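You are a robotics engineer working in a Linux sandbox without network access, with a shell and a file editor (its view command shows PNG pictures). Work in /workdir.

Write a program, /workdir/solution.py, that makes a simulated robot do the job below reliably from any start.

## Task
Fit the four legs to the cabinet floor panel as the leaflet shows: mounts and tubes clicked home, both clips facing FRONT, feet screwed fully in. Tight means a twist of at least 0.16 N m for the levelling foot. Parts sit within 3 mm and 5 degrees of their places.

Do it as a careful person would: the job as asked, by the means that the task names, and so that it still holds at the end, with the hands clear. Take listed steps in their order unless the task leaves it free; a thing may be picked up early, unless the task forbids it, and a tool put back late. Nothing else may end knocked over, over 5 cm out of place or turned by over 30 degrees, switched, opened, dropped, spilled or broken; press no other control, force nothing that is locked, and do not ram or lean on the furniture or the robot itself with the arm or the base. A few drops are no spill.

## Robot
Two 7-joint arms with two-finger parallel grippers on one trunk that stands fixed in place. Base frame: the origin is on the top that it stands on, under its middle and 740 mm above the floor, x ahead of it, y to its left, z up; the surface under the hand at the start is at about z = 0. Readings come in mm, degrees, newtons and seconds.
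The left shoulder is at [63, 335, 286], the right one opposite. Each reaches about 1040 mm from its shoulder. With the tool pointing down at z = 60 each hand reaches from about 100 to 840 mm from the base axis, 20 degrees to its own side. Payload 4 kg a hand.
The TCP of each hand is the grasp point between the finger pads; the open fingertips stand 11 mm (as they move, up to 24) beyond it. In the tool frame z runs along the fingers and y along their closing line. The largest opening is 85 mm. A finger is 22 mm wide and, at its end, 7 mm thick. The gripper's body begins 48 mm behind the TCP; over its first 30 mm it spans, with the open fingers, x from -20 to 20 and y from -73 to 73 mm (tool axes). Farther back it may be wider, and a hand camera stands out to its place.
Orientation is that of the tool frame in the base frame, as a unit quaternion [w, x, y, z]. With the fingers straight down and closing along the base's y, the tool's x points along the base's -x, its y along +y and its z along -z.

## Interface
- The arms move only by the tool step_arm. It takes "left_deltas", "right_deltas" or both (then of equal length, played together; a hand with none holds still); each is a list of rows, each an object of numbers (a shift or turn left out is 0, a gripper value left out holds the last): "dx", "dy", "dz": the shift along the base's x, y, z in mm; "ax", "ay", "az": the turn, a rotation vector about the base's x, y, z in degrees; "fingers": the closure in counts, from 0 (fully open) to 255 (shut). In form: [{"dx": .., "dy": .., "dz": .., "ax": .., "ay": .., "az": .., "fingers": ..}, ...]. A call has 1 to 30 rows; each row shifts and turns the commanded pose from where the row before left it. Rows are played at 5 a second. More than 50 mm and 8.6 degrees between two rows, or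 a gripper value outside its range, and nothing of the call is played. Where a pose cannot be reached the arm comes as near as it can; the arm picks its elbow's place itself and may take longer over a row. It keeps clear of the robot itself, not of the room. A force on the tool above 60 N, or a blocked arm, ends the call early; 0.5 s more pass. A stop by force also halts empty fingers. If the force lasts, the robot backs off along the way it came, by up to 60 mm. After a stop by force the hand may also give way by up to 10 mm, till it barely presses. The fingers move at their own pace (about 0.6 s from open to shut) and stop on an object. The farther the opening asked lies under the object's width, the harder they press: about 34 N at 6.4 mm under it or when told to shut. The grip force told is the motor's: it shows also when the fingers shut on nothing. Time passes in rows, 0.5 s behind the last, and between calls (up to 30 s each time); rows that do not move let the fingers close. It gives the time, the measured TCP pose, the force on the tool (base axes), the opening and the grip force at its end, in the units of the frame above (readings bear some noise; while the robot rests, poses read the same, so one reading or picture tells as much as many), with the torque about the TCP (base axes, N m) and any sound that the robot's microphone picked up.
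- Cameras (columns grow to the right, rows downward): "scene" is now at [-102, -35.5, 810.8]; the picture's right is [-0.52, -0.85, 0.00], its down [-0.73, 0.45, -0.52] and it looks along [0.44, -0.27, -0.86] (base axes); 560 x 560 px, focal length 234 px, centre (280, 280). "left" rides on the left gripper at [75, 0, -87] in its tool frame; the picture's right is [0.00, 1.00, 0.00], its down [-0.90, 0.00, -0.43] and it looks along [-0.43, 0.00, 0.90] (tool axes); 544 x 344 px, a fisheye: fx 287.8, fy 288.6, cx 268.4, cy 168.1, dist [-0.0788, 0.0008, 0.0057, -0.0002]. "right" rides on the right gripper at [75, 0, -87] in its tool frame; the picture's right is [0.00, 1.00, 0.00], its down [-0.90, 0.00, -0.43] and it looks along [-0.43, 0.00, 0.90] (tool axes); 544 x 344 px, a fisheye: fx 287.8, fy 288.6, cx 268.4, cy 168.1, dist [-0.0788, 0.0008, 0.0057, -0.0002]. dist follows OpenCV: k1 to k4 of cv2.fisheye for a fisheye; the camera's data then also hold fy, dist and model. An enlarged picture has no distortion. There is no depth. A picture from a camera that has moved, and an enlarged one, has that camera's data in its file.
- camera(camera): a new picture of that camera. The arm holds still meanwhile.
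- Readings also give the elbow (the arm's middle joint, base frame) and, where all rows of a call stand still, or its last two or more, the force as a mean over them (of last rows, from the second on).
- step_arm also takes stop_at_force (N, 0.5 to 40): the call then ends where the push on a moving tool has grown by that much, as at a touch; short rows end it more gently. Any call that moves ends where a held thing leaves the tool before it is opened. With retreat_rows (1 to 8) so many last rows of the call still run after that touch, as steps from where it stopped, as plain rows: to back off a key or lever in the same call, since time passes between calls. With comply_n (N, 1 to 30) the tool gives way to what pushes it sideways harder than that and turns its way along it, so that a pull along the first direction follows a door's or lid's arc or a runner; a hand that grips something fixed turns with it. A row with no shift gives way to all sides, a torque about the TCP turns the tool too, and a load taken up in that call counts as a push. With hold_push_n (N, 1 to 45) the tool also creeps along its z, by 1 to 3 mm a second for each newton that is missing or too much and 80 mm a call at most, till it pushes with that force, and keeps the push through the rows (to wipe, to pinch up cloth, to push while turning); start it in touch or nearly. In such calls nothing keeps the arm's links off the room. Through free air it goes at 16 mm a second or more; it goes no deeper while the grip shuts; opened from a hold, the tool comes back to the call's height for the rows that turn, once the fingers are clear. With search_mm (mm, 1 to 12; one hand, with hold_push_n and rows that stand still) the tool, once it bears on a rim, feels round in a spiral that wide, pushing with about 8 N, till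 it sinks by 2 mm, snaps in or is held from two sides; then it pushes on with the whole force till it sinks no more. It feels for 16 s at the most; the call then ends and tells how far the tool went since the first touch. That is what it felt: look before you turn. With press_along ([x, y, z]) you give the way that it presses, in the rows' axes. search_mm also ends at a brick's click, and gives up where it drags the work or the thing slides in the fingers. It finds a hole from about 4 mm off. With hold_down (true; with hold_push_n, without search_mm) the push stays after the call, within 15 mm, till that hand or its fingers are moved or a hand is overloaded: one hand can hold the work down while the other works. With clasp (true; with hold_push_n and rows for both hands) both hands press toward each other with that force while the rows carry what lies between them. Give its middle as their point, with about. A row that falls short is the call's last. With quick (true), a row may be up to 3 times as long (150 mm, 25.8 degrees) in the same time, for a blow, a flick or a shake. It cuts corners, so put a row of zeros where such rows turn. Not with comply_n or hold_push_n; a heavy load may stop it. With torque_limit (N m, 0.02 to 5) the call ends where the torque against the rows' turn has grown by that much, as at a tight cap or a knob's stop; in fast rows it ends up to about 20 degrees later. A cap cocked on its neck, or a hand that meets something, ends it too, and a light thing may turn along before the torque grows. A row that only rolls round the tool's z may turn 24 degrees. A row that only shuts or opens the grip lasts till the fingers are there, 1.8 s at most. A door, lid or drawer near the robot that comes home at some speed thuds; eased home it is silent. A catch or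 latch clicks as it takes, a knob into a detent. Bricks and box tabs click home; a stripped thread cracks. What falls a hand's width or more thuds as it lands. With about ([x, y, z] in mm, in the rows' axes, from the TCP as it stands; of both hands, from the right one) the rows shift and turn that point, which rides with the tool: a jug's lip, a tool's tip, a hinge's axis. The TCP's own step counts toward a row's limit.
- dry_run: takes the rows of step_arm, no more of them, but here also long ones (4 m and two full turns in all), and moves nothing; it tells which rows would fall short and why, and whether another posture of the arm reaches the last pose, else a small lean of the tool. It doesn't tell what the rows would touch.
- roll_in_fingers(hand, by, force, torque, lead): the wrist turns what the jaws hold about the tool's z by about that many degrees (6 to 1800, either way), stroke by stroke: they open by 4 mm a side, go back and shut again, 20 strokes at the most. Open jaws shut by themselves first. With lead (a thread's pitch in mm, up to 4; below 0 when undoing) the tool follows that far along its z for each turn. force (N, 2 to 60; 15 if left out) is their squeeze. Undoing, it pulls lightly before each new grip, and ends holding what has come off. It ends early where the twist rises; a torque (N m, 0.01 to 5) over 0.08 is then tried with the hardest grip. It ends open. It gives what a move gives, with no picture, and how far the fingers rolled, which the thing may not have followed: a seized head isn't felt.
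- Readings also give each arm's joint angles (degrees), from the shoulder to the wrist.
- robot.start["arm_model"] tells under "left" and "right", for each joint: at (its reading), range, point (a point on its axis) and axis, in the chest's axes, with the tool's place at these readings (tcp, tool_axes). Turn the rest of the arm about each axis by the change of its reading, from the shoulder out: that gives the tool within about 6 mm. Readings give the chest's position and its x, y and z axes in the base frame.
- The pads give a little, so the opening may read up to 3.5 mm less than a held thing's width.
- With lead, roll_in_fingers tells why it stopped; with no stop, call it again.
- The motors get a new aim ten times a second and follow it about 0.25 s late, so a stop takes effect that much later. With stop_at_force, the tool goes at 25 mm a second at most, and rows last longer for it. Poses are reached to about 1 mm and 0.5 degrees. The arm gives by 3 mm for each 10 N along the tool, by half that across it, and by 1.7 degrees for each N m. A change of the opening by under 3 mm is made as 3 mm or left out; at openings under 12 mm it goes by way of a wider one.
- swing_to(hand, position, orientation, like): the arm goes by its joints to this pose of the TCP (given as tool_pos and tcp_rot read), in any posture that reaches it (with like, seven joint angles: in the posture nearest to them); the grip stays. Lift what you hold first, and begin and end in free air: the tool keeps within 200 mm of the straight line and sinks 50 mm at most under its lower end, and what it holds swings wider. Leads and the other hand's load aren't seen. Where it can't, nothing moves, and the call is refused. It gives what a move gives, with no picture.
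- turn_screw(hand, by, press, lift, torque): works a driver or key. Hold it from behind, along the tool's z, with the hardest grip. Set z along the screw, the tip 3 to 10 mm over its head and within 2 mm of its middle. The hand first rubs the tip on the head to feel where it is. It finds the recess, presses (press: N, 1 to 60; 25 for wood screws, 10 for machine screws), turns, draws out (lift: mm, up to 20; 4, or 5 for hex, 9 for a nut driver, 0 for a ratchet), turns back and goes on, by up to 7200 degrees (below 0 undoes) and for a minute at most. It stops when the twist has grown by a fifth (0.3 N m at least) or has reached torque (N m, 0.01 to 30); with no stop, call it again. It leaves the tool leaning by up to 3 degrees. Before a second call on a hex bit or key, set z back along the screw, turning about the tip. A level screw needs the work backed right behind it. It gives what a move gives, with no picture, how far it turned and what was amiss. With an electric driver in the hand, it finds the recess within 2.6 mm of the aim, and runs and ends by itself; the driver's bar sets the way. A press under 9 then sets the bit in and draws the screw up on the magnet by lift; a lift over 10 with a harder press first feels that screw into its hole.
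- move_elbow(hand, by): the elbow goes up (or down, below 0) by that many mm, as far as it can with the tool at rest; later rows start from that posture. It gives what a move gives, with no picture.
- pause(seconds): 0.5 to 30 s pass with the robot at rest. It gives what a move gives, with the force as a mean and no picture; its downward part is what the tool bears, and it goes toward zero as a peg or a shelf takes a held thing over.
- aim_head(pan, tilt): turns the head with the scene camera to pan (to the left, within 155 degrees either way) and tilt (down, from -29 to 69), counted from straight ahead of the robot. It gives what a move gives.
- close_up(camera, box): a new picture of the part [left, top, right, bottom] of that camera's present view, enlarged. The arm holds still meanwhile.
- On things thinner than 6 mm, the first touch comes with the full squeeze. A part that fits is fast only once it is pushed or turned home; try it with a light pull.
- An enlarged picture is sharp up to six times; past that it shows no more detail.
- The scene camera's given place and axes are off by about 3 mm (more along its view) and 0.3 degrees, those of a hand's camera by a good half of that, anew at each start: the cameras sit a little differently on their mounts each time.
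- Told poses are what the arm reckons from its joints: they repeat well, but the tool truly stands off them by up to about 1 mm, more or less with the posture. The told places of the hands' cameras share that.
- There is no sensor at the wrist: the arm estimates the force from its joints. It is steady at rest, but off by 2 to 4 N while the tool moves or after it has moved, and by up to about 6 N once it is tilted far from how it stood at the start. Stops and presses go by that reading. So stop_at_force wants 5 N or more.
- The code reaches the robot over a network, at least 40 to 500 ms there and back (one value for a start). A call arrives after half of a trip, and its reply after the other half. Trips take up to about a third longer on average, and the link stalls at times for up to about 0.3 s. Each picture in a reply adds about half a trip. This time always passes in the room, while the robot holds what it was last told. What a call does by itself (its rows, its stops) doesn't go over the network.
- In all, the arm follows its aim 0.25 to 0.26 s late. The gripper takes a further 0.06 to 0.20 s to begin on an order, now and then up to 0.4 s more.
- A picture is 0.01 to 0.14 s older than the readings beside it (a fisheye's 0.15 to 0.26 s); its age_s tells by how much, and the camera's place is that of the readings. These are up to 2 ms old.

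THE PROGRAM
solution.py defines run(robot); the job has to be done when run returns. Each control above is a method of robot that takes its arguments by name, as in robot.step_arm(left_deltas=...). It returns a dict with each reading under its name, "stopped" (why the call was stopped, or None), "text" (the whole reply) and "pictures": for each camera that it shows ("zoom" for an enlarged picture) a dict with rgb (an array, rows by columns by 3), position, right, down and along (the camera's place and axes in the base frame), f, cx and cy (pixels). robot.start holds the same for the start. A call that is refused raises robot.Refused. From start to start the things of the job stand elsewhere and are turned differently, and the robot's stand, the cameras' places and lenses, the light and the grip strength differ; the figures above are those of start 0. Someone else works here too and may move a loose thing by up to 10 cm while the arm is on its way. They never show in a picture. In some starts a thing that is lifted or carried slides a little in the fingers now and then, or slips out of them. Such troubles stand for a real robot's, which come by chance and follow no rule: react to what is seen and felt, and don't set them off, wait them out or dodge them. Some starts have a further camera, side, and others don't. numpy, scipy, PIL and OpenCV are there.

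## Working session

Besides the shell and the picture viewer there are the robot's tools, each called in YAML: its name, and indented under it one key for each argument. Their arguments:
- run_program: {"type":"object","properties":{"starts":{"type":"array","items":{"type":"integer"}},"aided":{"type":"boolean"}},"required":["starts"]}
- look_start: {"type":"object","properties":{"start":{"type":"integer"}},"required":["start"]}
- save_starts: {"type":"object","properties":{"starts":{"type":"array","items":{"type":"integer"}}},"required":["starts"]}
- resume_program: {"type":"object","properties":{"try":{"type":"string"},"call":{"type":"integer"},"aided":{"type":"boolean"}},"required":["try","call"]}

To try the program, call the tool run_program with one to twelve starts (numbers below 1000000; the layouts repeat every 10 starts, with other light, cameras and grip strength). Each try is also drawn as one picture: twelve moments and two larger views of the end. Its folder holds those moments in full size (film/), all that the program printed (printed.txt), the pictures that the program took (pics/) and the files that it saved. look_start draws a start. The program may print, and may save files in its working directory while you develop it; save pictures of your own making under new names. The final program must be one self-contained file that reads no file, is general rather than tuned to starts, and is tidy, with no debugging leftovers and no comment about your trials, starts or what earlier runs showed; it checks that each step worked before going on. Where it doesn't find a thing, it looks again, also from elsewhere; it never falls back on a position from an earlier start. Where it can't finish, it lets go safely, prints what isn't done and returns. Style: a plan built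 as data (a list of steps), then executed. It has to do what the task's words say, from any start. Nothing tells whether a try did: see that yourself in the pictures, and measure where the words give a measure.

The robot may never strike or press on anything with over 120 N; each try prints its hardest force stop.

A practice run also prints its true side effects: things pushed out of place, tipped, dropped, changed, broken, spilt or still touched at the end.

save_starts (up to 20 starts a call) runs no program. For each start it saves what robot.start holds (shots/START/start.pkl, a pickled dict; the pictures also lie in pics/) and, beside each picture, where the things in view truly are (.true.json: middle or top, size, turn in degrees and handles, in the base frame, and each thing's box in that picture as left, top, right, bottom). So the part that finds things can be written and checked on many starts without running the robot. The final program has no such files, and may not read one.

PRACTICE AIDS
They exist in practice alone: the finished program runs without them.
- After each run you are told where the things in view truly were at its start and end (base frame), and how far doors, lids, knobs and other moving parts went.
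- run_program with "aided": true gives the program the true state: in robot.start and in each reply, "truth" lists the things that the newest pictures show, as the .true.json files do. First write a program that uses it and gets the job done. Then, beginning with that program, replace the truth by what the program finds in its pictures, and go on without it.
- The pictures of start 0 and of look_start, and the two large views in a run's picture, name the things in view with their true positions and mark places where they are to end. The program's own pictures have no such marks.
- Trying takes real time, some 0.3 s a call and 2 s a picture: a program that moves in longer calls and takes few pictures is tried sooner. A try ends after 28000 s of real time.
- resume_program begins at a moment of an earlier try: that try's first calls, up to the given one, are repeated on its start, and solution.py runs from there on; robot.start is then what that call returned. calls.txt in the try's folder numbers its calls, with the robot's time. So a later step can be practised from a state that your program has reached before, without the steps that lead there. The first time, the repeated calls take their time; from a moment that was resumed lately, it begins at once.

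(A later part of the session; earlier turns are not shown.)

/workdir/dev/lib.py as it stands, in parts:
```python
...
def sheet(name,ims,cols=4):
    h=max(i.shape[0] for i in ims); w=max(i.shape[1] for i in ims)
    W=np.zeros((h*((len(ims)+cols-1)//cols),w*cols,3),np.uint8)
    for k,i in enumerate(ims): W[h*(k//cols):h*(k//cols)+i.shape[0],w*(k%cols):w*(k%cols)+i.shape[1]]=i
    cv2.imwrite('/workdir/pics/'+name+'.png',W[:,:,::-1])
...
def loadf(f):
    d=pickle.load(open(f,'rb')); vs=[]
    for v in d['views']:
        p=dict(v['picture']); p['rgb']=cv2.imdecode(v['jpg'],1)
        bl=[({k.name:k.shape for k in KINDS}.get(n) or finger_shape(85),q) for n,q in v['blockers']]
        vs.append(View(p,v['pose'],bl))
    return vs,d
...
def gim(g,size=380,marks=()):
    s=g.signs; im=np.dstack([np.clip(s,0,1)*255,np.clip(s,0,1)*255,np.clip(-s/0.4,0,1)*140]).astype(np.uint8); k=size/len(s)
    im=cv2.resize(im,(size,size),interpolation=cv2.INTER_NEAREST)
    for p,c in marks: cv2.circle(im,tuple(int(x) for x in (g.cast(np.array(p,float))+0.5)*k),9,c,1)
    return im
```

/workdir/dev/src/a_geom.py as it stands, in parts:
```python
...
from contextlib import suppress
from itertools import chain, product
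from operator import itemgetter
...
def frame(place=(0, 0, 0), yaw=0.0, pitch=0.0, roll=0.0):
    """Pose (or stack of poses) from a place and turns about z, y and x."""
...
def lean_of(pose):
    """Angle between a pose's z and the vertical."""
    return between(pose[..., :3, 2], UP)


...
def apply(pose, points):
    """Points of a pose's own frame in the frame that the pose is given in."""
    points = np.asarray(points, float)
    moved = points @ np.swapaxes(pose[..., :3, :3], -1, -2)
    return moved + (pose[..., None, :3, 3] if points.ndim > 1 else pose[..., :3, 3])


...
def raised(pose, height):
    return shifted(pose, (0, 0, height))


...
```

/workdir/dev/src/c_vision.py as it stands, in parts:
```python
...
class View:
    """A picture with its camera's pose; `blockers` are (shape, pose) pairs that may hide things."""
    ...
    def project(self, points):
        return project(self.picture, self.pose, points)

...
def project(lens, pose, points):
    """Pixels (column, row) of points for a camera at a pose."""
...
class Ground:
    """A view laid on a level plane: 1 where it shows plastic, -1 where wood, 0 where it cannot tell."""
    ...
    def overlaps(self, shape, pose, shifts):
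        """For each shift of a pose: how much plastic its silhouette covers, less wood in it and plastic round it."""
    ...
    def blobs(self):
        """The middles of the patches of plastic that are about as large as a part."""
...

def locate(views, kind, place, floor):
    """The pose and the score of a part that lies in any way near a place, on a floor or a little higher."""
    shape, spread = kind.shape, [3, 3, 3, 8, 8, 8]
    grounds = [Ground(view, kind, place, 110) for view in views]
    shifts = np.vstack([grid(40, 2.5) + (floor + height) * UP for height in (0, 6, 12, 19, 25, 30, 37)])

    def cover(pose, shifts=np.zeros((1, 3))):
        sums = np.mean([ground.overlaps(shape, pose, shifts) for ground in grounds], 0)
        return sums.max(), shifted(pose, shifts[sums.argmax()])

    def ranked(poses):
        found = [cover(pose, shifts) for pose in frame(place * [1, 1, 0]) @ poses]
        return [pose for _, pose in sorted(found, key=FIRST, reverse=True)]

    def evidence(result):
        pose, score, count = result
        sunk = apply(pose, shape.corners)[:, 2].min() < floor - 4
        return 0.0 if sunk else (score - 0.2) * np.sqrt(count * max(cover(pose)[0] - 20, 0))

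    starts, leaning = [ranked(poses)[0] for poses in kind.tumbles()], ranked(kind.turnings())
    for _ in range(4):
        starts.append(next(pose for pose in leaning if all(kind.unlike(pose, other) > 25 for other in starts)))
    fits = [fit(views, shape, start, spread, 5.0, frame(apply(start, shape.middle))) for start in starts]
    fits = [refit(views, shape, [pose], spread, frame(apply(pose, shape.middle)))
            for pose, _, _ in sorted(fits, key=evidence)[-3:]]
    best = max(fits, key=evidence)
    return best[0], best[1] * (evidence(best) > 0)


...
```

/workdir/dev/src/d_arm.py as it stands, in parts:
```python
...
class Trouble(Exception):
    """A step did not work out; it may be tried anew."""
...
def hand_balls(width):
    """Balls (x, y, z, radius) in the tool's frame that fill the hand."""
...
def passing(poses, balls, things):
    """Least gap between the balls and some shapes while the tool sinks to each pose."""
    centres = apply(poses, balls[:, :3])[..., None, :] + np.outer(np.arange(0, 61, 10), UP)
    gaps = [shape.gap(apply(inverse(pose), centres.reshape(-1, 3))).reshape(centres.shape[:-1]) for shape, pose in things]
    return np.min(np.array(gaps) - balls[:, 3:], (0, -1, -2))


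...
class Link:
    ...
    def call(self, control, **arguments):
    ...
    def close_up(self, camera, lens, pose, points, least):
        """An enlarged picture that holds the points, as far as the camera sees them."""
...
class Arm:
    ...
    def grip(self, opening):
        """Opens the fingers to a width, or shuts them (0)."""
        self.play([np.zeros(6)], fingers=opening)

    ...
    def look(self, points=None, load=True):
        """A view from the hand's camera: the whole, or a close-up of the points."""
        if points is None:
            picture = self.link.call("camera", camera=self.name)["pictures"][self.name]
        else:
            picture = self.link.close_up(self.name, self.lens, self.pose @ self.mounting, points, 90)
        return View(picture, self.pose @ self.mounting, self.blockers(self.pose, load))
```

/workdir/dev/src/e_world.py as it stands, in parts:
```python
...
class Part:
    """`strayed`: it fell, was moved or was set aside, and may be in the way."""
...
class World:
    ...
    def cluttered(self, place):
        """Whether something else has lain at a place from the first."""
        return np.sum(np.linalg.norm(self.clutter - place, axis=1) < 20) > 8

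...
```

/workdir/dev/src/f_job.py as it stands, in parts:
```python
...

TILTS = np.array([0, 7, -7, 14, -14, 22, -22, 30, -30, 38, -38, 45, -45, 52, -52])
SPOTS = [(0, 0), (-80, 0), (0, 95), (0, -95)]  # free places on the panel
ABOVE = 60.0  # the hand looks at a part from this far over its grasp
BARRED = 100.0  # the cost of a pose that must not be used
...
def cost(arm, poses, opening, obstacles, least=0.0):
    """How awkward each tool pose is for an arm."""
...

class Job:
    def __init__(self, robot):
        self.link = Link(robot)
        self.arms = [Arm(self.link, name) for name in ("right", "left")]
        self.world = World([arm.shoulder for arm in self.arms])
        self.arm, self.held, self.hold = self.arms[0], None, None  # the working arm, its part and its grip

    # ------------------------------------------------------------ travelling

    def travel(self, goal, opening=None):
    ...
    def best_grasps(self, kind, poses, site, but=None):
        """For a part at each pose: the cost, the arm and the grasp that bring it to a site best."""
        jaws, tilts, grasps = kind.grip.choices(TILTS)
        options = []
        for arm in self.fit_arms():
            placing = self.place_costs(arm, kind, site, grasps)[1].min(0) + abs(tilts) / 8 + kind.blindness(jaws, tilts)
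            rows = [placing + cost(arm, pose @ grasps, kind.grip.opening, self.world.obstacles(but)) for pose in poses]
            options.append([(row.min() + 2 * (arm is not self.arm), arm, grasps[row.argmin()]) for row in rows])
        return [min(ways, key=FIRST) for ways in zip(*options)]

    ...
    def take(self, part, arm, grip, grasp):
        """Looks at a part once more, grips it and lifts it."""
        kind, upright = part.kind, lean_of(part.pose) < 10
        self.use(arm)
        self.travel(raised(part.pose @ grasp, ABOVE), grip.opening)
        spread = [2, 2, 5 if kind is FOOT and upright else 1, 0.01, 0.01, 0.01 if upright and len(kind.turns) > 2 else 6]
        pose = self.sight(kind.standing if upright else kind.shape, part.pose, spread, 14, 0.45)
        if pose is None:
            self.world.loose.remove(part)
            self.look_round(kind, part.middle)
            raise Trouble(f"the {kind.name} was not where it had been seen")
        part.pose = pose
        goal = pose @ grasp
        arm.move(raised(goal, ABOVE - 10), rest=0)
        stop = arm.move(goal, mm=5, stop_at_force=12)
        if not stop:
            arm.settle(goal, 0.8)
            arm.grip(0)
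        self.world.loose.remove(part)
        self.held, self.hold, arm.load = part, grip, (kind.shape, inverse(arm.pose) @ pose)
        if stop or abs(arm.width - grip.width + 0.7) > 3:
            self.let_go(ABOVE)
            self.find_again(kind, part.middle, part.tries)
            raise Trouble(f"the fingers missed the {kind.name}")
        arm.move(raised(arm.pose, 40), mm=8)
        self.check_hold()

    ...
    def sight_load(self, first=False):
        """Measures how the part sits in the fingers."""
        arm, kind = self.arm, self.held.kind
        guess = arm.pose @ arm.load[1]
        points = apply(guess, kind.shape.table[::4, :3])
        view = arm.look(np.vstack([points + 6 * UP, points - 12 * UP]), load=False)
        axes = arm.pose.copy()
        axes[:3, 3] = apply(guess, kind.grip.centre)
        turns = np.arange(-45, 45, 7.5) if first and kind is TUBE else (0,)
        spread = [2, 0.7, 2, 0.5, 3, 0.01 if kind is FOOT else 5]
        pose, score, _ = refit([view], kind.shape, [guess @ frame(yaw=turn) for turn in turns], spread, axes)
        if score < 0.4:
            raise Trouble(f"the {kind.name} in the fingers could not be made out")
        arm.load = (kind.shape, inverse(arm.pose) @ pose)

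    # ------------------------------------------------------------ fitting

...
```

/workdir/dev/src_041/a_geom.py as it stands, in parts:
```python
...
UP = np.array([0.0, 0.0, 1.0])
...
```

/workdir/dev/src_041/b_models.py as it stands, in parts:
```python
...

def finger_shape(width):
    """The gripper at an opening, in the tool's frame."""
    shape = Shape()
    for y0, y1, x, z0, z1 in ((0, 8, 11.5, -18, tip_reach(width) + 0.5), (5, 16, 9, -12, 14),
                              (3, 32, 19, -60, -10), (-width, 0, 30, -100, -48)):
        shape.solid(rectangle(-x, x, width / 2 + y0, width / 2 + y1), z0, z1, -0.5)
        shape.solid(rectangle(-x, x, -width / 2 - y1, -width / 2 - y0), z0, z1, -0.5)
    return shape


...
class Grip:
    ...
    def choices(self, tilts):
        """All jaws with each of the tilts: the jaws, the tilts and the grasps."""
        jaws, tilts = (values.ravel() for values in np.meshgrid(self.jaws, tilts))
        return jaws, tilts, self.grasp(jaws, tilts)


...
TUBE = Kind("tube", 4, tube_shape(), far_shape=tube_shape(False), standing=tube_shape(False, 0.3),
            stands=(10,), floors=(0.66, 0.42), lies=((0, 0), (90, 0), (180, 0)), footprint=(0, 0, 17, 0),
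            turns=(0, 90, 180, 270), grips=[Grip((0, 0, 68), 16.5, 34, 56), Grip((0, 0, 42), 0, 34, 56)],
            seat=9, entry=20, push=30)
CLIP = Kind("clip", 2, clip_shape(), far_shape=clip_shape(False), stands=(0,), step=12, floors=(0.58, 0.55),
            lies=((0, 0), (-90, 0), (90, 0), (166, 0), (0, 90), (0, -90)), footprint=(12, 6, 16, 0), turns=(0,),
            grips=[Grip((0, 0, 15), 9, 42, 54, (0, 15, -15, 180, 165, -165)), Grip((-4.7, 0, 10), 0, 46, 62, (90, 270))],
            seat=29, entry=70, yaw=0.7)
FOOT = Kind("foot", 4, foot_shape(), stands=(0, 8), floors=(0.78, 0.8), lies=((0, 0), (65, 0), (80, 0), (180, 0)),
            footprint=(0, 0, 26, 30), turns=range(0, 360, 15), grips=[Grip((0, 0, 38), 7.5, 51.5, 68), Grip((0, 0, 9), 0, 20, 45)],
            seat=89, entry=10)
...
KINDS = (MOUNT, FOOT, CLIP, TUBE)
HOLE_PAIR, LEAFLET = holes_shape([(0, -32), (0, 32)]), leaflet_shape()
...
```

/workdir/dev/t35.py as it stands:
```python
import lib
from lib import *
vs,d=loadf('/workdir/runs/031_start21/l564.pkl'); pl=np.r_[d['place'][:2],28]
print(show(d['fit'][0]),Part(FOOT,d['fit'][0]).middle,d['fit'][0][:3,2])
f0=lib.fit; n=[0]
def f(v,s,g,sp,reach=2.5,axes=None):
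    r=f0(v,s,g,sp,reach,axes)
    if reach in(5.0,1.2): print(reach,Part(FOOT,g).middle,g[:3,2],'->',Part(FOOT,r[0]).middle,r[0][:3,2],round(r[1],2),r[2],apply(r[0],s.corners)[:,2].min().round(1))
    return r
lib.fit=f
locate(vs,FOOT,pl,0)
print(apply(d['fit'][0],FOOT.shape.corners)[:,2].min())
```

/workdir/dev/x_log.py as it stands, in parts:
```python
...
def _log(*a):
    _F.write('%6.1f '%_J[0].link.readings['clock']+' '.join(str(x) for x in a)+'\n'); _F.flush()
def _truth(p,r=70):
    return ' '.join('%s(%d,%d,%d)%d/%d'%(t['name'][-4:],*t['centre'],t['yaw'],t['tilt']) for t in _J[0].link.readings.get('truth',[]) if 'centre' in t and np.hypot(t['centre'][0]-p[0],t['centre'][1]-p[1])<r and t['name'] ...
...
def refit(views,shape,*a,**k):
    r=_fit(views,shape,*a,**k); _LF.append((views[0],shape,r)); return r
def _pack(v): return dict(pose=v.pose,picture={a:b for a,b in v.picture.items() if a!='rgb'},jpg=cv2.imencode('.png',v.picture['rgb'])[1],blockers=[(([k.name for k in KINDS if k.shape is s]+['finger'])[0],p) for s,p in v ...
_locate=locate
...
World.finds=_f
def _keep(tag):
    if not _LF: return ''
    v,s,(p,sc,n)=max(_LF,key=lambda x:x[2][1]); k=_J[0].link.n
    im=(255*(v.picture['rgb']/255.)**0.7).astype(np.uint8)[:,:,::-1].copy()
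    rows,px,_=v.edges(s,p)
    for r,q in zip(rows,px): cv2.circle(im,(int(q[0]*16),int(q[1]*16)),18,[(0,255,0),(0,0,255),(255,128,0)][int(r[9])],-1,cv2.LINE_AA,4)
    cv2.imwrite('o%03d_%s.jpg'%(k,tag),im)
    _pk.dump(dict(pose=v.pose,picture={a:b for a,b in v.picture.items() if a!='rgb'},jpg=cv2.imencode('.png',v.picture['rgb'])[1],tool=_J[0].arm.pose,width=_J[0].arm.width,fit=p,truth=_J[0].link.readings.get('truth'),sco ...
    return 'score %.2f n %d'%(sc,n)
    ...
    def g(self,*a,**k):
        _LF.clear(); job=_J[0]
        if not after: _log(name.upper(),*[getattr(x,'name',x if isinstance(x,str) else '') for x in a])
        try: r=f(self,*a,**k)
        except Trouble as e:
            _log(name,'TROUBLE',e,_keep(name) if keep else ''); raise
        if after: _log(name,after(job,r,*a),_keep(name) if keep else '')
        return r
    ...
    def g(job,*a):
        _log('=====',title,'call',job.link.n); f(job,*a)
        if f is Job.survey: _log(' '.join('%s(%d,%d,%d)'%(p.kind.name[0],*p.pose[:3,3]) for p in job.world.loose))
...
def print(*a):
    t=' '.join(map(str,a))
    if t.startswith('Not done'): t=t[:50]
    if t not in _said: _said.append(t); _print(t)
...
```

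```bash
cd /workdir/dev; export OMP_NUM_THREADS=1 OPENBLAS_NUM_THREADS=1; python3 - <<'P'
p='src/c_vision.py'; s=open(p).read()
s=s.replace("""        sums = np.mean([ground.overlaps(shape, pose, shifts) for ground in grounds], 0)
""","""        sums = np.mean([ground.overlaps(shape, pose, shifts) for ground in grounds], 0)
        sums /= 1 + np.sum(shifts[:, :2] ** 2, 1) / 40 ** 2
""")
open(p,'w').write(s)
p='src/f_job.py'; s=open(p).read()
s=s.replace("""            rows = [placing + cost(arm, pose @ grasps, kind.grip.opening, self.world.obstacles(but)) for pose in poses]
""","""            rows = [placing + brushing + cost(arm, pose @ grasps, opening, obstacles)
                    for pose, brushing in zip(poses, brushings)]
""")
s=s.replace("""        jaws, tilts, grasps = kind.grip.choices(TILTS)
        options = []
""","""        jaws, tilts, grasps = kind.grip.choices(TILTS)
        opening, obstacles, options = kind.grip.opening, self.world.obstacles(but), []
        brushings = [kind.brushing(tuple(np.round(pose[2, :3], 1))) for pose in poses]
""")
s=s.replace("kind.shape, part.pose, spread, 14, 0.45)","kind.shape, part.pose, spread, 14, 0.45 if upright else 0.35)")
s=s.replace("TILTS = np.array([0, 7, -7, 14, -14, 22, -22, 30, -30, 38, -38, 45, -45, 52, -52])\n","TILTS = np.array([0, 7, -7, 14, -14, 22, -22, 30, -30, 38, -38, 45, -45, 52, -52])\n")
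s=s.replace("kind.brushing(tuple(","brushing(kind, tuple(").replace("placing + brushing + cost","placing + extra + cost").replace("for pose, brushing in zip(poses, brushings)","for pose, extra in zip(poses, extras)").replace("brushings = [","extras = [")
s=s.replace('''class Job:
''','''@lru_cache(None)
def brushing(kind, up):
    """Bars the grasps in which the fingers would meet the part on their way down; `up` is in its frame."""
    pose = frame(pitch=-np.degrees(np.arcsin(up[0] / np.linalg.norm(up))), roll=np.degrees(np.arctan2(*up[1:])))
    grasps = kind.grip.choices(TILTS)[2]
    return BARRED * (passing(pose @ grasps, hand_balls(kind.grip.opening), [(kind.shape, pose)]) < -0.7)


class Job:
''')
open(p,'w').write(s)
p='src/a_geom.py'; s=open(p).read()
s=s.replace("from itertools","from functools import lru_cache\nfrom itertools")
open(p,'w').write(s)
p='x_log.py'; s=open(p).read()
a=s.index("def locate(views"); b=s.index("def _keep(")
s=s[:a]+'''def locate(views,kind,place,floor):
    t=_t.time(); r=_locate(views,kind,place,floor); j=_J[0]
    _pk.dump(dict(views=[_pack(v) for v in views],kind=kind.name,place=place,floor=floor,fit=r,truth=j.link.readings.get('truth')),open('l%03d.pkl'%j.link.n,'wb'))
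    _log('locate',kind.name,place,'->',Part(kind,r[0]).middle,'lean %.0f score %.2f %.0fs'%(lean_of(r[0]),r[1],_t.time()-t),_truth(place,50)); return r
_ginit=Ground.__init__; _blobs=Ground.blobs
def _gi(self,view,kind,centre,half): _ginit(self,view,kind,centre,half); self.args=view,kind,centre,half
def _b(self):
    r=_blobs(self); j=_J[0]; view,kind,centre,half=self.args
    _pk.dump(dict(views=[_pack(view)],kind=kind.name,place=centre,half=half,leaflet=j.world.leaflet,truth=j.link.readings.get('truth')),open('f%03d_%d.pkl'%(j.link.n,_t.time()*10%1000),'wb'))
    _log('blobs',kind.name,*['%d,%d%s'%(*p[:2],'c'*int(j.world.cluttered(p))) for p in sorted(r,key=lambda p:np.linalg.norm(p-centre))[:8]]); return r
Ground.__init__=_gi; Ground.blobs=_b
'''+s[b:]
s=s.replace("for s,p in v.blockers if s is not LEAFLET])","for s,p in v.blockers if s is not LEAFLET],leaflet=_J[0].world.leaflet)")
open(p,'w').write(s)
p='lib.py'; s=open(p).read()
s=s.replace("        vs.append(View(p,v['pose'],bl))","        if v.get('leaflet') is not None: bl.append((LEAFLET,v['leaflet']))\n        vs.append(View(p,v['pose'],bl))")
open(p,'w').write(s)
P
python3 t35.py | tail -4; cat > t37.py <<'P'
from lib import *
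ims=[]
for f,c,k in (('041_start10/f246',(394,-82),CLIP),('041_start10/f249',(394,-82),CLIP),('041_start10/f254',(394,-82),CLIP),('041_start14/f189',(231,-310),TUBE)):
    vs,d=loadf('/workdir/runs/'+f+'.pkl'); v=vs[0]; v.blockers+=[({x.name:x.shape for x in KINDS}[n],p) for n,p in d['known']]
    t=time.time(); g=Ground(v,k,np.r_[c,28],320); B=g.blobs(); print(time.time()-t,np.array(B)[:,:2].round().tolist())
    ims+=[cv2.resize(cv2.remap(v.picture['rgb'],v.project(g.points).astype(np.float32),None,1),(380,380)),gim(g,marks=[(b,(255,0,0)) for b in B])]
sheet('m1',ims,4)
P
python3 t37.py
```

```text
1.2 [ 148.   -400.56   16.64] [-0.08  0.33 -0.94] -> [ 148.11 -400.63   16.65] [-0.08  0.33 -0.94] 0.37 190 3.4
1.2 [ 148.92 -409.54   24.94] [-0.34 -0.82  0.47] -> [ 148.92 -409.53   24.93] [-0.34 -0.82  0.47] 0.86 334 -1.7
1.2 [ 148.91 -409.54   24.93] [-0.34 -0.82  0.47] -> [ 148.92 -409.54   24.93] [-0.34 -0.82  0.47] 0.86 333 -1.7
-1.7047670120921552
0.6533534526824951 [[439.0, 33.0], [406.0, 180.0], [346.0, 183.0], [478.0, 173.0], [493.0, 233.0]]
0.8738117218017578 [[226.0, -155.0], [431.0, 33.0], [197.0, 179.0], [264.0, 179.0], [324.0, 139.0]]
1.3242311477661133 [[101.0, -319.0], [82.0, 4.0], [428.0, 36.0], [192.0, 185.0], [260.0, 183.0], [330.0, 184.0], [398.0, 183.0], [486.0, 188.0]]
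0.8467915058135986 [[517.0, -620.0], [266.0, -454.0], [79.0, -348.0], [373.0, -174.0]]
```

View /workdir/pics/m1.png

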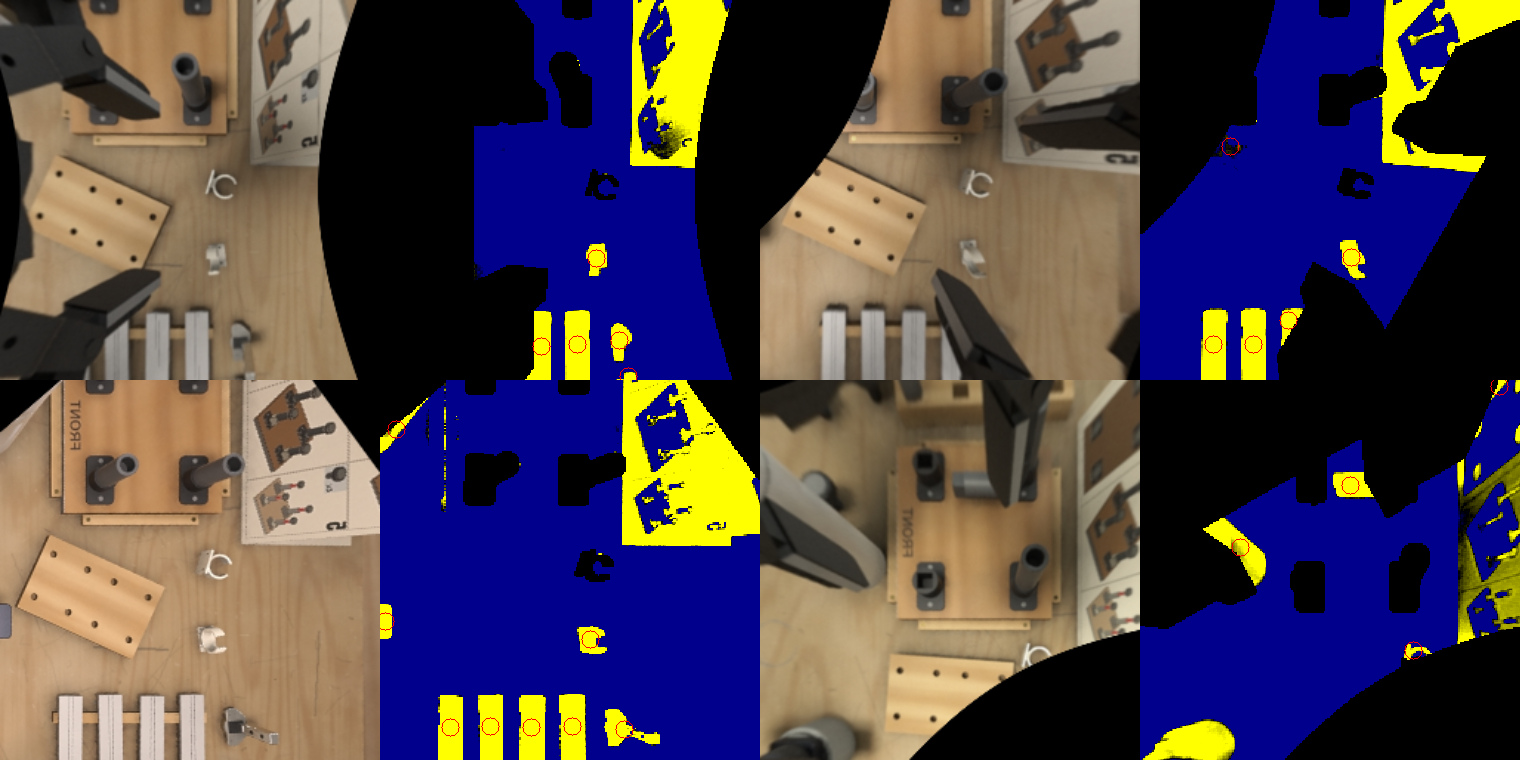

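```bash
cd /workdir/dev; python3 - <<'P'
p='src/b_models.py'; s=open(p).read()
s=s.replace('def finger_shape(width):','def finger_shape(width, margin=0.5):').replace("z0, z1, -0.5)","z0, z1, -margin)")
open(p,'w').write(s)
p='src/d_arm.py'; s=open(p).read()
s=s.replace('''            picture = self.link.call("camera", camera=self.name)["pictures"][self.name]
        else:
            picture = self.link.close_up(self.name, self.lens, self.pose @ self.mounting, points, 90)
''','''            picture = self.link.call("camera", camera=self.name)["pictures"][self.name]
            return View(picture, self.pose @ self.mounting, [(finger_shape(self.width, 3.5), self.pose)])
        picture = self.link.close_up(self.name, self.lens, self.pose @ self.mounting, points, 90)
''')
open(p,'w').write(s)
p='src/f_job.py'; s=open(p).read()
a=s.index("        view = arm.look(np.vstack([points + 6 * UP"); b=s.index("        if score < 0.4:\n            raise Trouble(f\"the {kind.name} in the fingers")
s=s[:a]+'''        axes = arm.pose.copy()
        axes[:3, 3] = apply(guess, kind.grip.centre)
        spread, score = [2, 0.7, 2, 0.5, 3, 0.01 if kind is FOOT else 5], 0.0
        for slides in ((0,), range(0, 36, 5)):
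            if score < 0.55:
                view = arm.look(np.vstack([points + 6 * UP, points - (12 + slides[-1]) * UP]), load=False)
                turns = np.arange(-45, 45, 7.5) if kind is TUBE and (first or len(slides) > 1) else (0,)
                guesses = [raised(guess, -slide) @ frame(yaw=turn) for slide in slides for turn in turns]
                pose, score, _ = refit([view], kind.shape, guesses, spread, axes)
'''+s[b:]
open(p,'w').write(s)
P
sed -i 's/^_SEED=1/_SEED=2/' x_drop.py; ./build.sh x_log.py x_drop.py; cat > rec.sh <<'P'
#!/bin/bash
# rec.sh run start [lines]
grep -E "INJECT|blobs|locate|TROUBLE|OOR|TURN_OVER|SET_AS|stopped in.*force on the tool above|slipped|sight None" /workdir/runs/$1_start$2/log.txt | /workdir/dev/sq.sh ${4:-140} | uniq -f1 | sed 's/^ *[0-9.]* //' | head -${3:-30}
P
chmod +x rec.sh
```

```text
1900 /workdir/solution.py
```

run_program:
  starts: [10,11,13,14,15,17,19,22]
  aided: true

```text
start 10: the program ran to its end; ended at 816 s after 389 calls; force stops 0; side effects: none; picture: runs/042_start10/film.png
truly, at the start (base frame, mm): toe kick clip middle [449.0, -88.0, 14.0], turned -73.0 degrees; toe kick clip middle [540.0, -42.0, 14.0], turned -130.0 degrees; leg mount middle [299.0, -49.0, 28.0], turned 25.0 degrees; leg tube middle [439.0, -572.0, 55.0], turned -91.0 degrees; levelling foot middle [570.0, -625.0, 22.0], turned -86.0 degrees; leg mount middle [266.0, 24.0, 28.0], turned 25.0 degrees; leg tube middle [359.0, -570.0, 55.0], turned -91.0 degrees; levelling foot middle [20.0, -577.0, 22.0], turned 55.0 degrees; leg mount middle [195.0, -96.0, 28.0], turned 25.0 degrees; leg tube middle [279.0, -568.0, 55.0], turned -91.0 degrees; levelling foot middle [278.0, -648.0, 30.0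], turned -91.0 degrees; leg mount middle [162.0, -24.0, 28.0], turned 25.0 degrees; leg tube middle [199.0, -567.0, 55.0], turned -91.0 degrees; levelling foot middle [108.0, -489.0, 22.0], turned -23.0 degrees; drilled block middle [318.0, -609.0, 15.0], turned -91.0 degrees; drilled board middle [231.0, -36.0, 10.0], turned -65.0 degrees
truly, at the end (base frame, mm): toe kick clip middle [241.0, -426.0, 62.0], turned -89.0 degrees; toe kick clip middle [240.0, -236.0, 62.0], turned -89.0 degrees; leg mount middle [406.0, -235.0, 28.0], turned -90.0 degrees; leg tube middle [246.0, -426.0, 73.0], turned 0.0 degrees; levelling foot middle [406.0, -425.0, 131.0], turned -71.0 degrees; leg mount middle [406.0, -425.0, 28.0], turned -90.0 degrees; leg tube middle [406.0, -425.0, 73.0], turned -90.0 degrees; levelling foot middle [246.0, -236.0, 131.0], turned -175.0 degrees; leg mount middle [246.0, -236.0, 28.0], turned 91.0 degrees; leg tube middle [406.0, -235.0, 73.0], turned 0.0 degrees; levelling foot middle [406.0, -235.0, 131.0], turned -15.0 degrees; leg mount middle [246.0, -426.0, 28.0], turned 90.0 degrees; leg tube middle [246.0, -236.0, 73.0], turned 0.0 degrees; levelling foot middle [246.0, -426.0, 131.0], turned 22.0 degrees; leaflet middle [603.0, 553.0, 133.0], turned -90.0 degrees; drilled block middle [318.0, -609.0, 15.0], turned -91.0 degrees
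> mount lift [166. -20.  72.]
click the front right mount home: the mount slipped out of the fingers
> tube lift [ 278. -568.  126.]
click the back left tube home: the tube slipped out of the fingers
> clip way [ 400. -299.  161.]
slide the front right clip on: the clip slipped out of the fingers
slide the front right clip on: the clip had to be laid down another way
> foot lift [  18. -580.   92.]
set the front left foot in: the foot slipped out of the fingers
All four legs are fitted.
sim 816 real 672 calls 389 sssssssst

start 11: the program ran to its end; ended at 860 s after 397 calls; force stops 0; side effects: none; picture: runs/042_start11/film.png
truly, at the start (base frame, mm): toe kick clip middle [443.0, 50.0, 14.0], turned -88.0 degrees; toe kick clip middle [567.0, 95.0, 14.0], turned -99.0 degrees; leg mount middle [338.0, 97.0, 28.0], turned 32.0 degrees; leg tube middle [479.0, -389.0, 55.0], turned -85.0 degrees; levelling foot middle [568.0, -456.0, 22.0], turned 107.0 degrees; leg mount middle [296.0, 165.0, 28.0], turned 32.0 degrees; leg tube middle [399.0, -397.0, 55.0], turned -85.0 degrees; levelling foot middle [407.0, -476.0, 30.0], turned -85.0 degrees; leg mount middle [241.0, 37.0, 28.0], turned 32.0 degrees; leg tube middle [320.0, -404.0, 55.0], turned -85.0 degrees; levelling foot middle [327.0, -484.0, 30.0], turned -85.0 degrees; leg mount middle [199.0, 106.0, 28.0], turned 32.0 degrees; leg tube middle [240.0, -412.0, 55.0], turned -85.0 degrees; levelling foot middle [124.0, -470.0, 22.0], turned 44.0 degrees; leaflet middle [654.0, -180.0, 133.0], turned -90.0 degrees; drilled block middle [363.0, -440.0, 15.0], turned -85.0 degrees
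truly, at the end (base frame, mm): toe kick clip middle [292.0, -85.0, 62.0], turned -89.0 degrees; toe kick clip middle [291.0, -275.0, 62.0], turned -89.0 degrees; leg mount middle [296.0, -85.0, 28.0], turned -90.0 degrees; leg tube middle [456.0, -86.0, 73.0], turned -90.0 degrees; levelling foot middle [456.0, -276.0, 131.0], turned 133.0 degrees; leg mount middle [296.0, -275.0, 28.0], turned -90.0 degrees; leg tube middle [296.0, -85.0, 73.0], turned 0.0 degrees; levelling foot middle [296.0, -85.0, 131.0], turned -10.0 degrees; leg mount middle [456.0, -86.0, 28.0], turned -90.0 degrees; leg tube middle [456.0, -276.0, 73.0], turned -91.0 degrees; levelling foot middle [456.0, -86.0, 131.0], turned -25.0 degrees; leg mount middle [456.0, -276.0, 28.0], turned -90.0 degrees; leg tube middle [296.0, -275.0, 73.0], turned 0.0 degrees; levelling foot middle [296.0, -275.0, 131.0], turned 117.0 degrees; beaded slat middle [245.0, 388.0, 15.0], turned -89.0 degrees; beaded slat middle [315.0, 386.0, 15.0], turned -91.0 degrees
> mount way [ 362. -160.  166.]
click the front right mount home: the mount slipped out of the fingers
> tube way [ 478. -389.  181.]
click the back left tube home: the tube slipped out of the fingers
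> clip lift [571.  94.  49.]
slide the front right clip on: the clip slipped out of the fingers
set the back right foot in: the foot was not where it had been seen
> foot lift [ 126. -475.   91.]
set the front right foot in: the foot slipped out of the fingers
All four legs are fitted.
sim 860 real 715 calls 397 ssstsssss

start 13: the program ran to its end; ended at 715 s after 323 calls; force stops 0; side effects: none; picture: runs/042_start13/film.png
truly, at the start (base frame, mm): toe kick clip middle [368.0, 25.0, 14.0], turned -92.0 degrees; toe kick clip middle [479.0, 79.0, 14.0], turned -83.0 degrees; leg mount middle [260.0, 24.0, 28.0], turned 14.0 degrees; leg tube middle [439.0, -442.0, 55.0], turned -88.0 degrees; levelling foot middle [118.0, -430.0, 22.0], turned 83.0 degrees; leg mount middle [240.0, 102.0, 28.0], turned 14.0 degrees; leg tube middle [359.0, -445.0, 55.0], turned -88.0 degrees; levelling foot middle [571.0, -541.0, 22.0], turned 175.0 degrees; leg mount middle [149.0, -4.0, 28.0], turned 14.0 degrees; leg tube middle [279.0, -448.0, 55.0], turned -88.0 degrees; levelling foot middle [99.0, -525.0, 22.0], turned 123.0 degrees; leg mount middle [129.0, 73.0, 28.0], turned 14.0 degrees; leg tube middle [199.0, -450.0, 55.0], turned -88.0 degrees; levelling foot middle [425.0, -565.0, 22.0], turned -26.0 degrees; leaflet middle [604.0, -230.0, 133.0], turned -90.0 degrees; drilled block middle [320.0, -486.0, 15.0], turned -88.0 degrees
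truly, at the end (base frame, mm): toe kick clip middle [241.0, -325.0, 62.0], turned -88.0 degrees; toe kick clip middle [240.0, -135.0, 62.0], turned -89.0 degrees; leg mount middle [406.0, -325.0, 28.0], turned -90.0 degrees; leg tube middle [406.0, -135.0, 73.0], turned -90.0 degrees; levelling foot middle [118.0, -430.0, 22.0], turned 83.0 degrees; leg mount middle [406.0, -135.0, 28.0], turned -90.0 degrees; leg tube middle [406.0, -325.0, 73.0], turned -90.0 degrees; levelling foot middle [571.0, -541.0, 22.0], turned 175.0 degrees; leg mount middle [246.0, -325.0, 28.0], turned -90.0 degrees; leg tube middle [246.0, -135.0, 73.0], turned 0.0 degrees; levelling foot middle [99.0, -525.0, 22.0], turned 123.0 degrees; leg mount middle [246.0, -135.0, 28.0], turned -90.0 degrees; leg tube middle [246.0, -325.0, 73.0], turned 0.0 degrees; levelling foot middle [425.0, -565.0, 22.0], turned -26.0 degrees; cabinet floor panel middle [321.0, -230.0, 10.0], turned -90.0 degrees; drilled block middle [320.0, -486.0, 15.0], turned -88.0 degrees
> mount way [350. -59. 115.]
click the back left mount home: the mount slipped out of the fingers
> tube lift [ 438. -442.  112.]
click the back left tube home: the tube did not go home
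> clip lift [384.  32.  70.]
slide the front right clip on: the clip slipped out of the fingers
slide the front right clip on: the clip did not go home
set the back left foot in: no free way for the left hand
Not done: set the back left foot in; set the back 
sim 714 real 667 calls 323 ssssssss

start 14: the program ran to its end; ended at 454 s after 198 calls; force stops 0; side effects: cl leg is still touched; picture: runs/042_start14/film.png
truly, at the start (base frame, mm): toe kick clip middle [382.0, -143.0, 14.0], turned -96.0 degrees; toe kick clip middle [482.0, -86.0, 14.0], turned -99.0 degrees; leg mount middle [288.0, -129.0, 28.0], turned 4.0 degrees; leg tube middle [409.0, -622.0, 55.0], turned -93.0 degrees; levelling foot middle [404.0, -702.0, 30.0], turned -93.0 degrees; leg mount middle [282.0, -49.0, 28.0], turned 4.0 degrees; leg tube middle [329.0, -617.0, 55.0], turned -93.0 degrees; levelling foot middle [-1.0, -607.0, 22.0], turned 75.0 degrees; leg mount middle [174.0, -137.0, 28.0], turned 4.0 degrees; leg tube middle [249.0, -613.0, 55.0], turned -93.0 degrees; levelling foot middle [91.0, -638.0, 22.0], turned -178.0 degrees; leg mount middle [168.0, -57.0, 28.0], turned 4.0 degrees; leg tube middle [169.0, -608.0, 55.0], turned -93.0 degrees; levelling foot middle [18.0, -439.0, 22.0], turned -1.0 degrees; cup hinge middle [431.0, 138.0, 42.0], turned -93.0 degrees; drilled block middle [287.0, -655.0, 15.0], turned -93.0 degrees
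truly, at the end (base frame, mm): toe kick clip middle [382.0, -143.0, 14.0], turned -96.0 degrees; toe kick clip middle [482.0, -86.0, 14.0], turned -99.0 degrees; leg mount middle [196.0, -476.0, 28.0], turned -90.0 degrees; leg tube middle [289.0, -572.0, 76.0], turned -124.0 degrees; levelling foot middle [404.0, -702.0, 30.0], turned -93.0 degrees; leg mount middle [356.0, -475.0, 28.0], turned -89.0 degrees; leg tube middle [329.0, -617.0, 55.0], turned -93.0 degrees; levelling foot middle [-1.0, -607.0, 22.0], turned 75.0 degrees; leg mount middle [195.0, -286.0, 28.0], turned 90.0 degrees; leg tube middle [355.0, -285.0, 73.0], turned 0.0 degrees; levelling foot middle [91.0, -638.0, 22.0], turned -178.0 degrees; leg mount middle [355.0, -285.0, 28.0], turned -90.0 degrees; leg tube middle [169.0, -608.0, 55.0], turned -93.0 degrees; levelling foot middle [18.0, -439.0, 22.0], turned -1.0 degrees; drilled block middle [287.0, -655.0, 15.0], turned -93.0 degrees; cabinet floor panel middle [271.0, -380.0, 10.0], turned -90.0 degrees
click the back right mount home: the mount slipped out of the fingers
> mount lift [ 173. -137.   89.]
click the front left mount home: the mount slipped out of the fingers
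> tube way [ 330. -500.  148.]
click the back right tube home: the tube slipped out of the fingers
click the back right tube home: no free way for the right hand
Not done: click the back right tube home; click th
sim 453 real 363 calls 198 stssss

start 15: the program ran to its end; ended at 3272 s after 1229 calls; force stops 0; side effects: none; picture: runs/042_start15/film.png
truly, at the start (base frame, mm): toe kick clip middle [456.0, 72.0, 14.0], turned -113.0 degrees; toe kick clip middle [383.0, 143.0, 14.0], turned -86.0 degrees; leg mount middle [229.0, 88.0, 28.0], turned 1.0 degrees; leg tube middle [453.0, -359.0, 55.0], turned -91.0 degrees; levelling foot middle [575.0, -415.0, 22.0], turned 121.0 degrees; leg mount middle [228.0, 168.0, 28.0], turned 1.0 degrees; leg tube middle [373.0, -358.0, 55.0], turned -91.0 degrees; levelling foot middle [373.0, -480.0, 22.0], turned -106.0 degrees; leg mount middle [115.0, 87.0, 28.0], turned 1.0 degrees; leg tube middle [293.0, -356.0, 55.0], turned -91.0 degrees; levelling foot middle [138.0, -186.0, 22.0], turned 87.0 degrees; leg mount middle [114.0, 167.0, 28.0], turned 1.0 degrees; leg tube middle [213.0, -355.0, 55.0], turned -91.0 degrees; levelling foot middle [74.0, -455.0, 22.0], turned 129.0 degrees; cabinet floor panel middle [320.0, -130.0, 10.0], turned -90.0 degrees; leaflet middle [604.0, -130.0, 133.0], turned -90.0 degrees
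truly, at the end (base frame, mm): toe kick clip middle [241.0, -225.0, 62.0], turned -89.0 degrees; toe kick clip middle [241.0, -35.0, 62.0], turned -89.0 degrees; leg mount middle [246.0, -225.0, 28.0], turned 90.0 degrees; leg tube middle [406.0, -35.0, 73.0], turned -90.0 degrees; levelling foot middle [246.0, -35.0, 131.0], turned -180.0 degrees; leg mount middle [406.0, -35.0, 28.0], turned -90.0 degrees; leg tube middle [406.0, -225.0, 73.0], turned -90.0 degrees; levelling foot middle [406.0, -225.0, 131.0], turned -60.0 degrees; leg mount middle [406.0, -225.0, 28.0], turned 90.0 degrees; leg tube middle [246.0, -225.0, 73.0], turned -90.0 degrees; levelling foot middle [406.0, -35.0, 131.0], turned 118.0 degrees; leg mount middle [246.0, -35.0, 28.0], turned -90.0 degrees; leg tube middle [246.0, -35.0, 73.0], turned -90.0 degrees; levelling foot middle [103.0, -402.0, 18.0], turned 86.0 degrees; drilled board middle [171.0, 128.0, 10.0], turned -89.0 degrees
> mount way [216.  34. 160.]
click the back right mount home: the mount slipped out of the fingers
> tube way [ 292. -313.  203.]
click the front right tube home: the tube slipped out of the fingers
> clip way [289. -70. 142.]
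slide the front right clip on: the clip slipped out of the fingers
> foot way [ 260. -315.  173.]
set the front right foot in: the foot slipped out of the fingers
set the front right foot in: no foot was found
Not done: set the front right foot in; take the ha
sim 3272 real 2175 calls 1229 ssssssss

start 17: the program ran to its end; ended at 675 s after 347 calls; force stops 0; side effects: none; picture: runs/042_start17/film.png
truly, at the start (base frame, mm): toe kick clip middle [452.0, -99.0, 14.0], turned -72.0 degrees; toe kick clip middle [459.0, -4.0, 14.0], turned -116.0 degrees; leg mount middle [345.0, -85.0, 28.0], turned 2.0 degrees; leg tube middle [449.0, -555.0, 55.0], turned -93.0 degrees; levelling foot middle [557.0, -594.0, 22.0], turned -124.0 degrees; leg mount middle [342.0, -5.0, 28.0], turned 2.0 degrees; leg tube middle [369.0, -551.0, 55.0], turned -93.0 degrees; levelling foot middle [58.0, -569.0, 22.0], turned -65.0 degrees; leg mount middle [231.0, -90.0, 28.0], turned 2.0 degrees; leg tube middle [289.0, -547.0, 55.0], turned -93.0 degrees; levelling foot middle [119.0, -655.0, 22.0], turned -158.0 degrees; leg mount middle [228.0, -10.0, 28.0], turned 2.0 degrees; leg tube middle [210.0, -543.0, 55.0], turned -93.0 degrees; levelling foot middle [80.0, -463.0, 22.0], turned 180.0 degrees; drilled board middle [286.0, -47.0, 10.0], turned -88.0 degrees; drilled block middle [327.0, -589.0, 15.0], turned -93.0 degrees
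truly, at the end (base frame, mm): toe kick clip middle [241.0, -236.0, 62.0], turned -89.0 degrees; toe kick clip middle [241.0, -427.0, 62.0], turned -70.0 degrees; leg mount middle [406.0, -235.0, 28.0], turned -90.0 degrees; leg tube middle [406.0, -425.0, 73.0], turned -90.0 degrees; levelling foot middle [406.0, -425.0, 131.0], turned -109.0 degrees; leg mount middle [406.0, -425.0, 28.0], turned -90.0 degrees; leg tube middle [406.0, -235.0, 73.0], turned 0.0 degrees; levelling foot middle [58.0, -569.0, 22.0], turned -65.0 degrees; leg mount middle [246.0, -236.0, 28.0], turned 91.0 degrees; leg tube middle [246.0, -236.0, 73.0], turned -89.0 degrees; levelling foot middle [406.0, -235.0, 131.0], turned -66.0 degrees; leg mount middle [246.0, -426.0, 28.0], turned -90.0 degrees; leg tube middle [246.0, -426.0, 73.0], turned -90.0 degrees; levelling foot middle [120.0, -437.0, 22.0], turned 82.0 degrees; leaflet middle [603.0, 553.0, 133.0], turned -90.0 degrees; cabinet floor panel middle [321.0, -331.0, 10.0], turned -90.0 degrees
> mount way [ 230. -130.  115.]
click the front left mount home: the mount slipped out of the fingers
> tube way [ 309. -510.  203.]
click the front left tube home: the tube slipped out of the fingers
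> clip lift [467.  -9.  64.]
slide the front right clip on: the clip slipped out of the fingers
> foot way [ 254. -231.  193.]
set the front left foot in: no free way for the right hand
Not done: set the front left foot in; set the fron
sim 675 real 597 calls 347 sssssstss

start 19: the program ran to its end; ended at 3018 s after 933 calls; force stops 0; side effects: none; picture: runs/042_start19/film.png
truly, at the start (base frame, mm): toe kick clip middle [398.0, -269.0, 14.0], turned -96.0 degrees; toe kick clip middle [464.0, -186.0, 14.0], turned -77.0 degrees; leg mount middle [238.0, -237.0, 28.0], turned -6.0 degrees; leg tube middle [390.0, -702.0, 55.0], turned -90.0 degrees; levelling foot middle [495.0, -775.0, 22.0], turned -43.0 degrees; leg mount middle [246.0, -157.0, 28.0], turned -6.0 degrees; leg tube middle [310.0, -702.0, 55.0], turned -90.0 degrees; levelling foot middle [71.0, -468.0, 22.0], turned -124.0 degrees; leg mount middle [125.0, -225.0, 28.0], turned -6.0 degrees; leg tube middle [230.0, -702.0, 55.0], turned -90.0 degrees; levelling foot middle [-3.0, -640.0, 22.0], turned -100.0 degrees; leg mount middle [133.0, -146.0, 28.0], turned -6.0 degrees; leg tube middle [150.0, -702.0, 55.0], turned -90.0 degrees; levelling foot middle [31.0, -772.0, 22.0], turned 102.0 degrees; battery pack middle [830.0, 20.0, 297.0], turned -130.0 degrees; bench driver middle [837.0, -170.0, 299.0], turned 0.0 degrees
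truly, at the end (base frame, mm): toe kick clip middle [398.0, -269.0, 14.0], turned -96.0 degrees; toe kick clip middle [464.0, -186.0, 14.0], turned -77.0 degrees; leg mount middle [357.0, -386.0, 28.0], turned -90.0 degrees; leg tube middle [197.0, -386.0, 73.0], turned -1.0 degrees; levelling foot middle [495.0, -775.0, 22.0], turned -43.0 degrees; leg mount middle [356.0, -576.0, 28.0], turned -90.0 degrees; leg tube middle [290.0, -661.0, 24.0], turned -90.0 degrees; levelling foot middle [71.0, -468.0, 22.0], turned -124.0 degrees; leg mount middle [197.0, -386.0, 28.0], turned -90.0 degrees; leg tube middle [356.0, -576.0, 73.0], turned -91.0 degrees; levelling foot middle [-3.0, -640.0, 22.0], turned -100.0 degrees; leg mount middle [196.0, -576.0, 28.0], turned -90.0 degrees; leg tube middle [357.0, -386.0, 73.0], turned 1.0 degrees; levelling foot middle [31.0, -772.0, 22.0], turned 102.0 degrees; cup hinge middle [431.0, 38.0, 42.0], turned -93.0 degrees; beaded slat middle [355.0, 86.0, 15.0], turned -91.0 degrees
truly, parts that move: moisture meter power button slides from 0 (shut) to 3 (open) mm: -0 at the start, -0 to -0 on the way, -0 at the end
> mount lift [ 246. -154.   84.]
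click the back right mount home: the mount slipped out of the fingers
> tube way [ 358. -634.  201.]
click the back left tube home: the tube slipped out of the fingers
click the back left tube home: the tube did not go home
click the back left tube home: the tube has to be gripped anew
click the front right tube home: no tube was found
Not done: click the front right tube home; slide t
sim 3017 real 2041 calls 933 sssstsss

start 22: the program ran to its end; ended at 937 s after 413 calls; force stops 0; side effects: none; picture: runs/042_start22/film.png
truly, at the start (base frame, mm): toe kick clip middle [474.0, 140.0, 14.0], turned -79.0 degrees; toe kick clip middle [538.0, 238.0, 14.0], turned -77.0 degrees; leg mount middle [376.0, 174.0, 28.0], turned -2.0 degrees; leg tube middle [456.0, -325.0, 55.0], turned -96.0 degrees; levelling foot middle [589.0, -360.0, 22.0], turned 108.0 degrees; leg mount middle [379.0, 254.0, 28.0], turned -2.0 degrees; leg tube middle [377.0, -316.0, 55.0], turned -96.0 degrees; levelling foot middle [368.0, -396.0, 30.0], turned -96.0 degrees; leg mount middle [262.0, 178.0, 28.0], turned -2.0 degrees; leg tube middle [297.0, -308.0, 55.0], turned -96.0 degrees; levelling foot middle [289.0, -387.0, 30.0], turned -96.0 degrees; leg mount middle [265.0, 258.0, 28.0], turned -2.0 degrees; leg tube middle [218.0, -300.0, 55.0], turned -96.0 degrees; levelling foot middle [209.0, -379.0, 30.0], turned -96.0 degrees; leaflet middle [642.0, -33.0, 133.0], turned -91.0 degrees; drilled block middle [333.0, -352.0, 15.0], turned -96.0 degrees
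truly, at the end (base frame, mm): toe kick clip middle [291.0, 15.0, 62.0], turned -89.0 degrees; toe kick clip middle [291.0, -175.0, 62.0], turned -89.0 degrees; leg mount middle [456.0, -175.0, 28.0], turned -90.0 degrees; leg tube middle [456.0, -175.0, 73.0], turned -90.0 degrees; levelling foot middle [456.0, 15.0, 131.0], turned 152.0 degrees; leg mount middle [456.0, 15.0, 28.0], turned -90.0 degrees; leg tube middle [296.0, 15.0, 73.0], turned 0.0 degrees; levelling foot middle [296.0, 15.0, 131.0], turned -36.0 degrees; leg mount middle [296.0, -175.0, 28.0], turned -90.0 degrees; leg tube middle [456.0, 15.0, 73.0], turned -90.0 degrees; levelling foot middle [296.0, -175.0, 131.0], turned -51.0 degrees; leg mount middle [296.0, 15.0, 28.0], turned -90.0 degrees; leg tube middle [296.0, -175.0, 73.0], turned -90.0 degrees; levelling foot middle [456.0, -175.0, 131.0], turned -1.0 degrees; beaded slat middle [245.0, 488.0, 15.0], turned -89.0 degrees; beaded slat middle [315.0, 486.0, 15.0], turned -91.0 degrees
> mount way [420.  68. 160.]
click the back right mount home: the mount slipped out of the fingers
> tube way [ 431. -198.  159.]
click the back right tube home: the tube slipped out of the fingers
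click the back right tube home: the fingers missed the tube
> clip way [371. -10. 135.]
slide the front right clip on: the clip slipped out of the fingers
> foot way [ 381. -231.  188.]
set the back right foot in: the foot slipped out of the fingers
All four legs are fitted.
sim 937 real 740 calls 413 stssssssst
```

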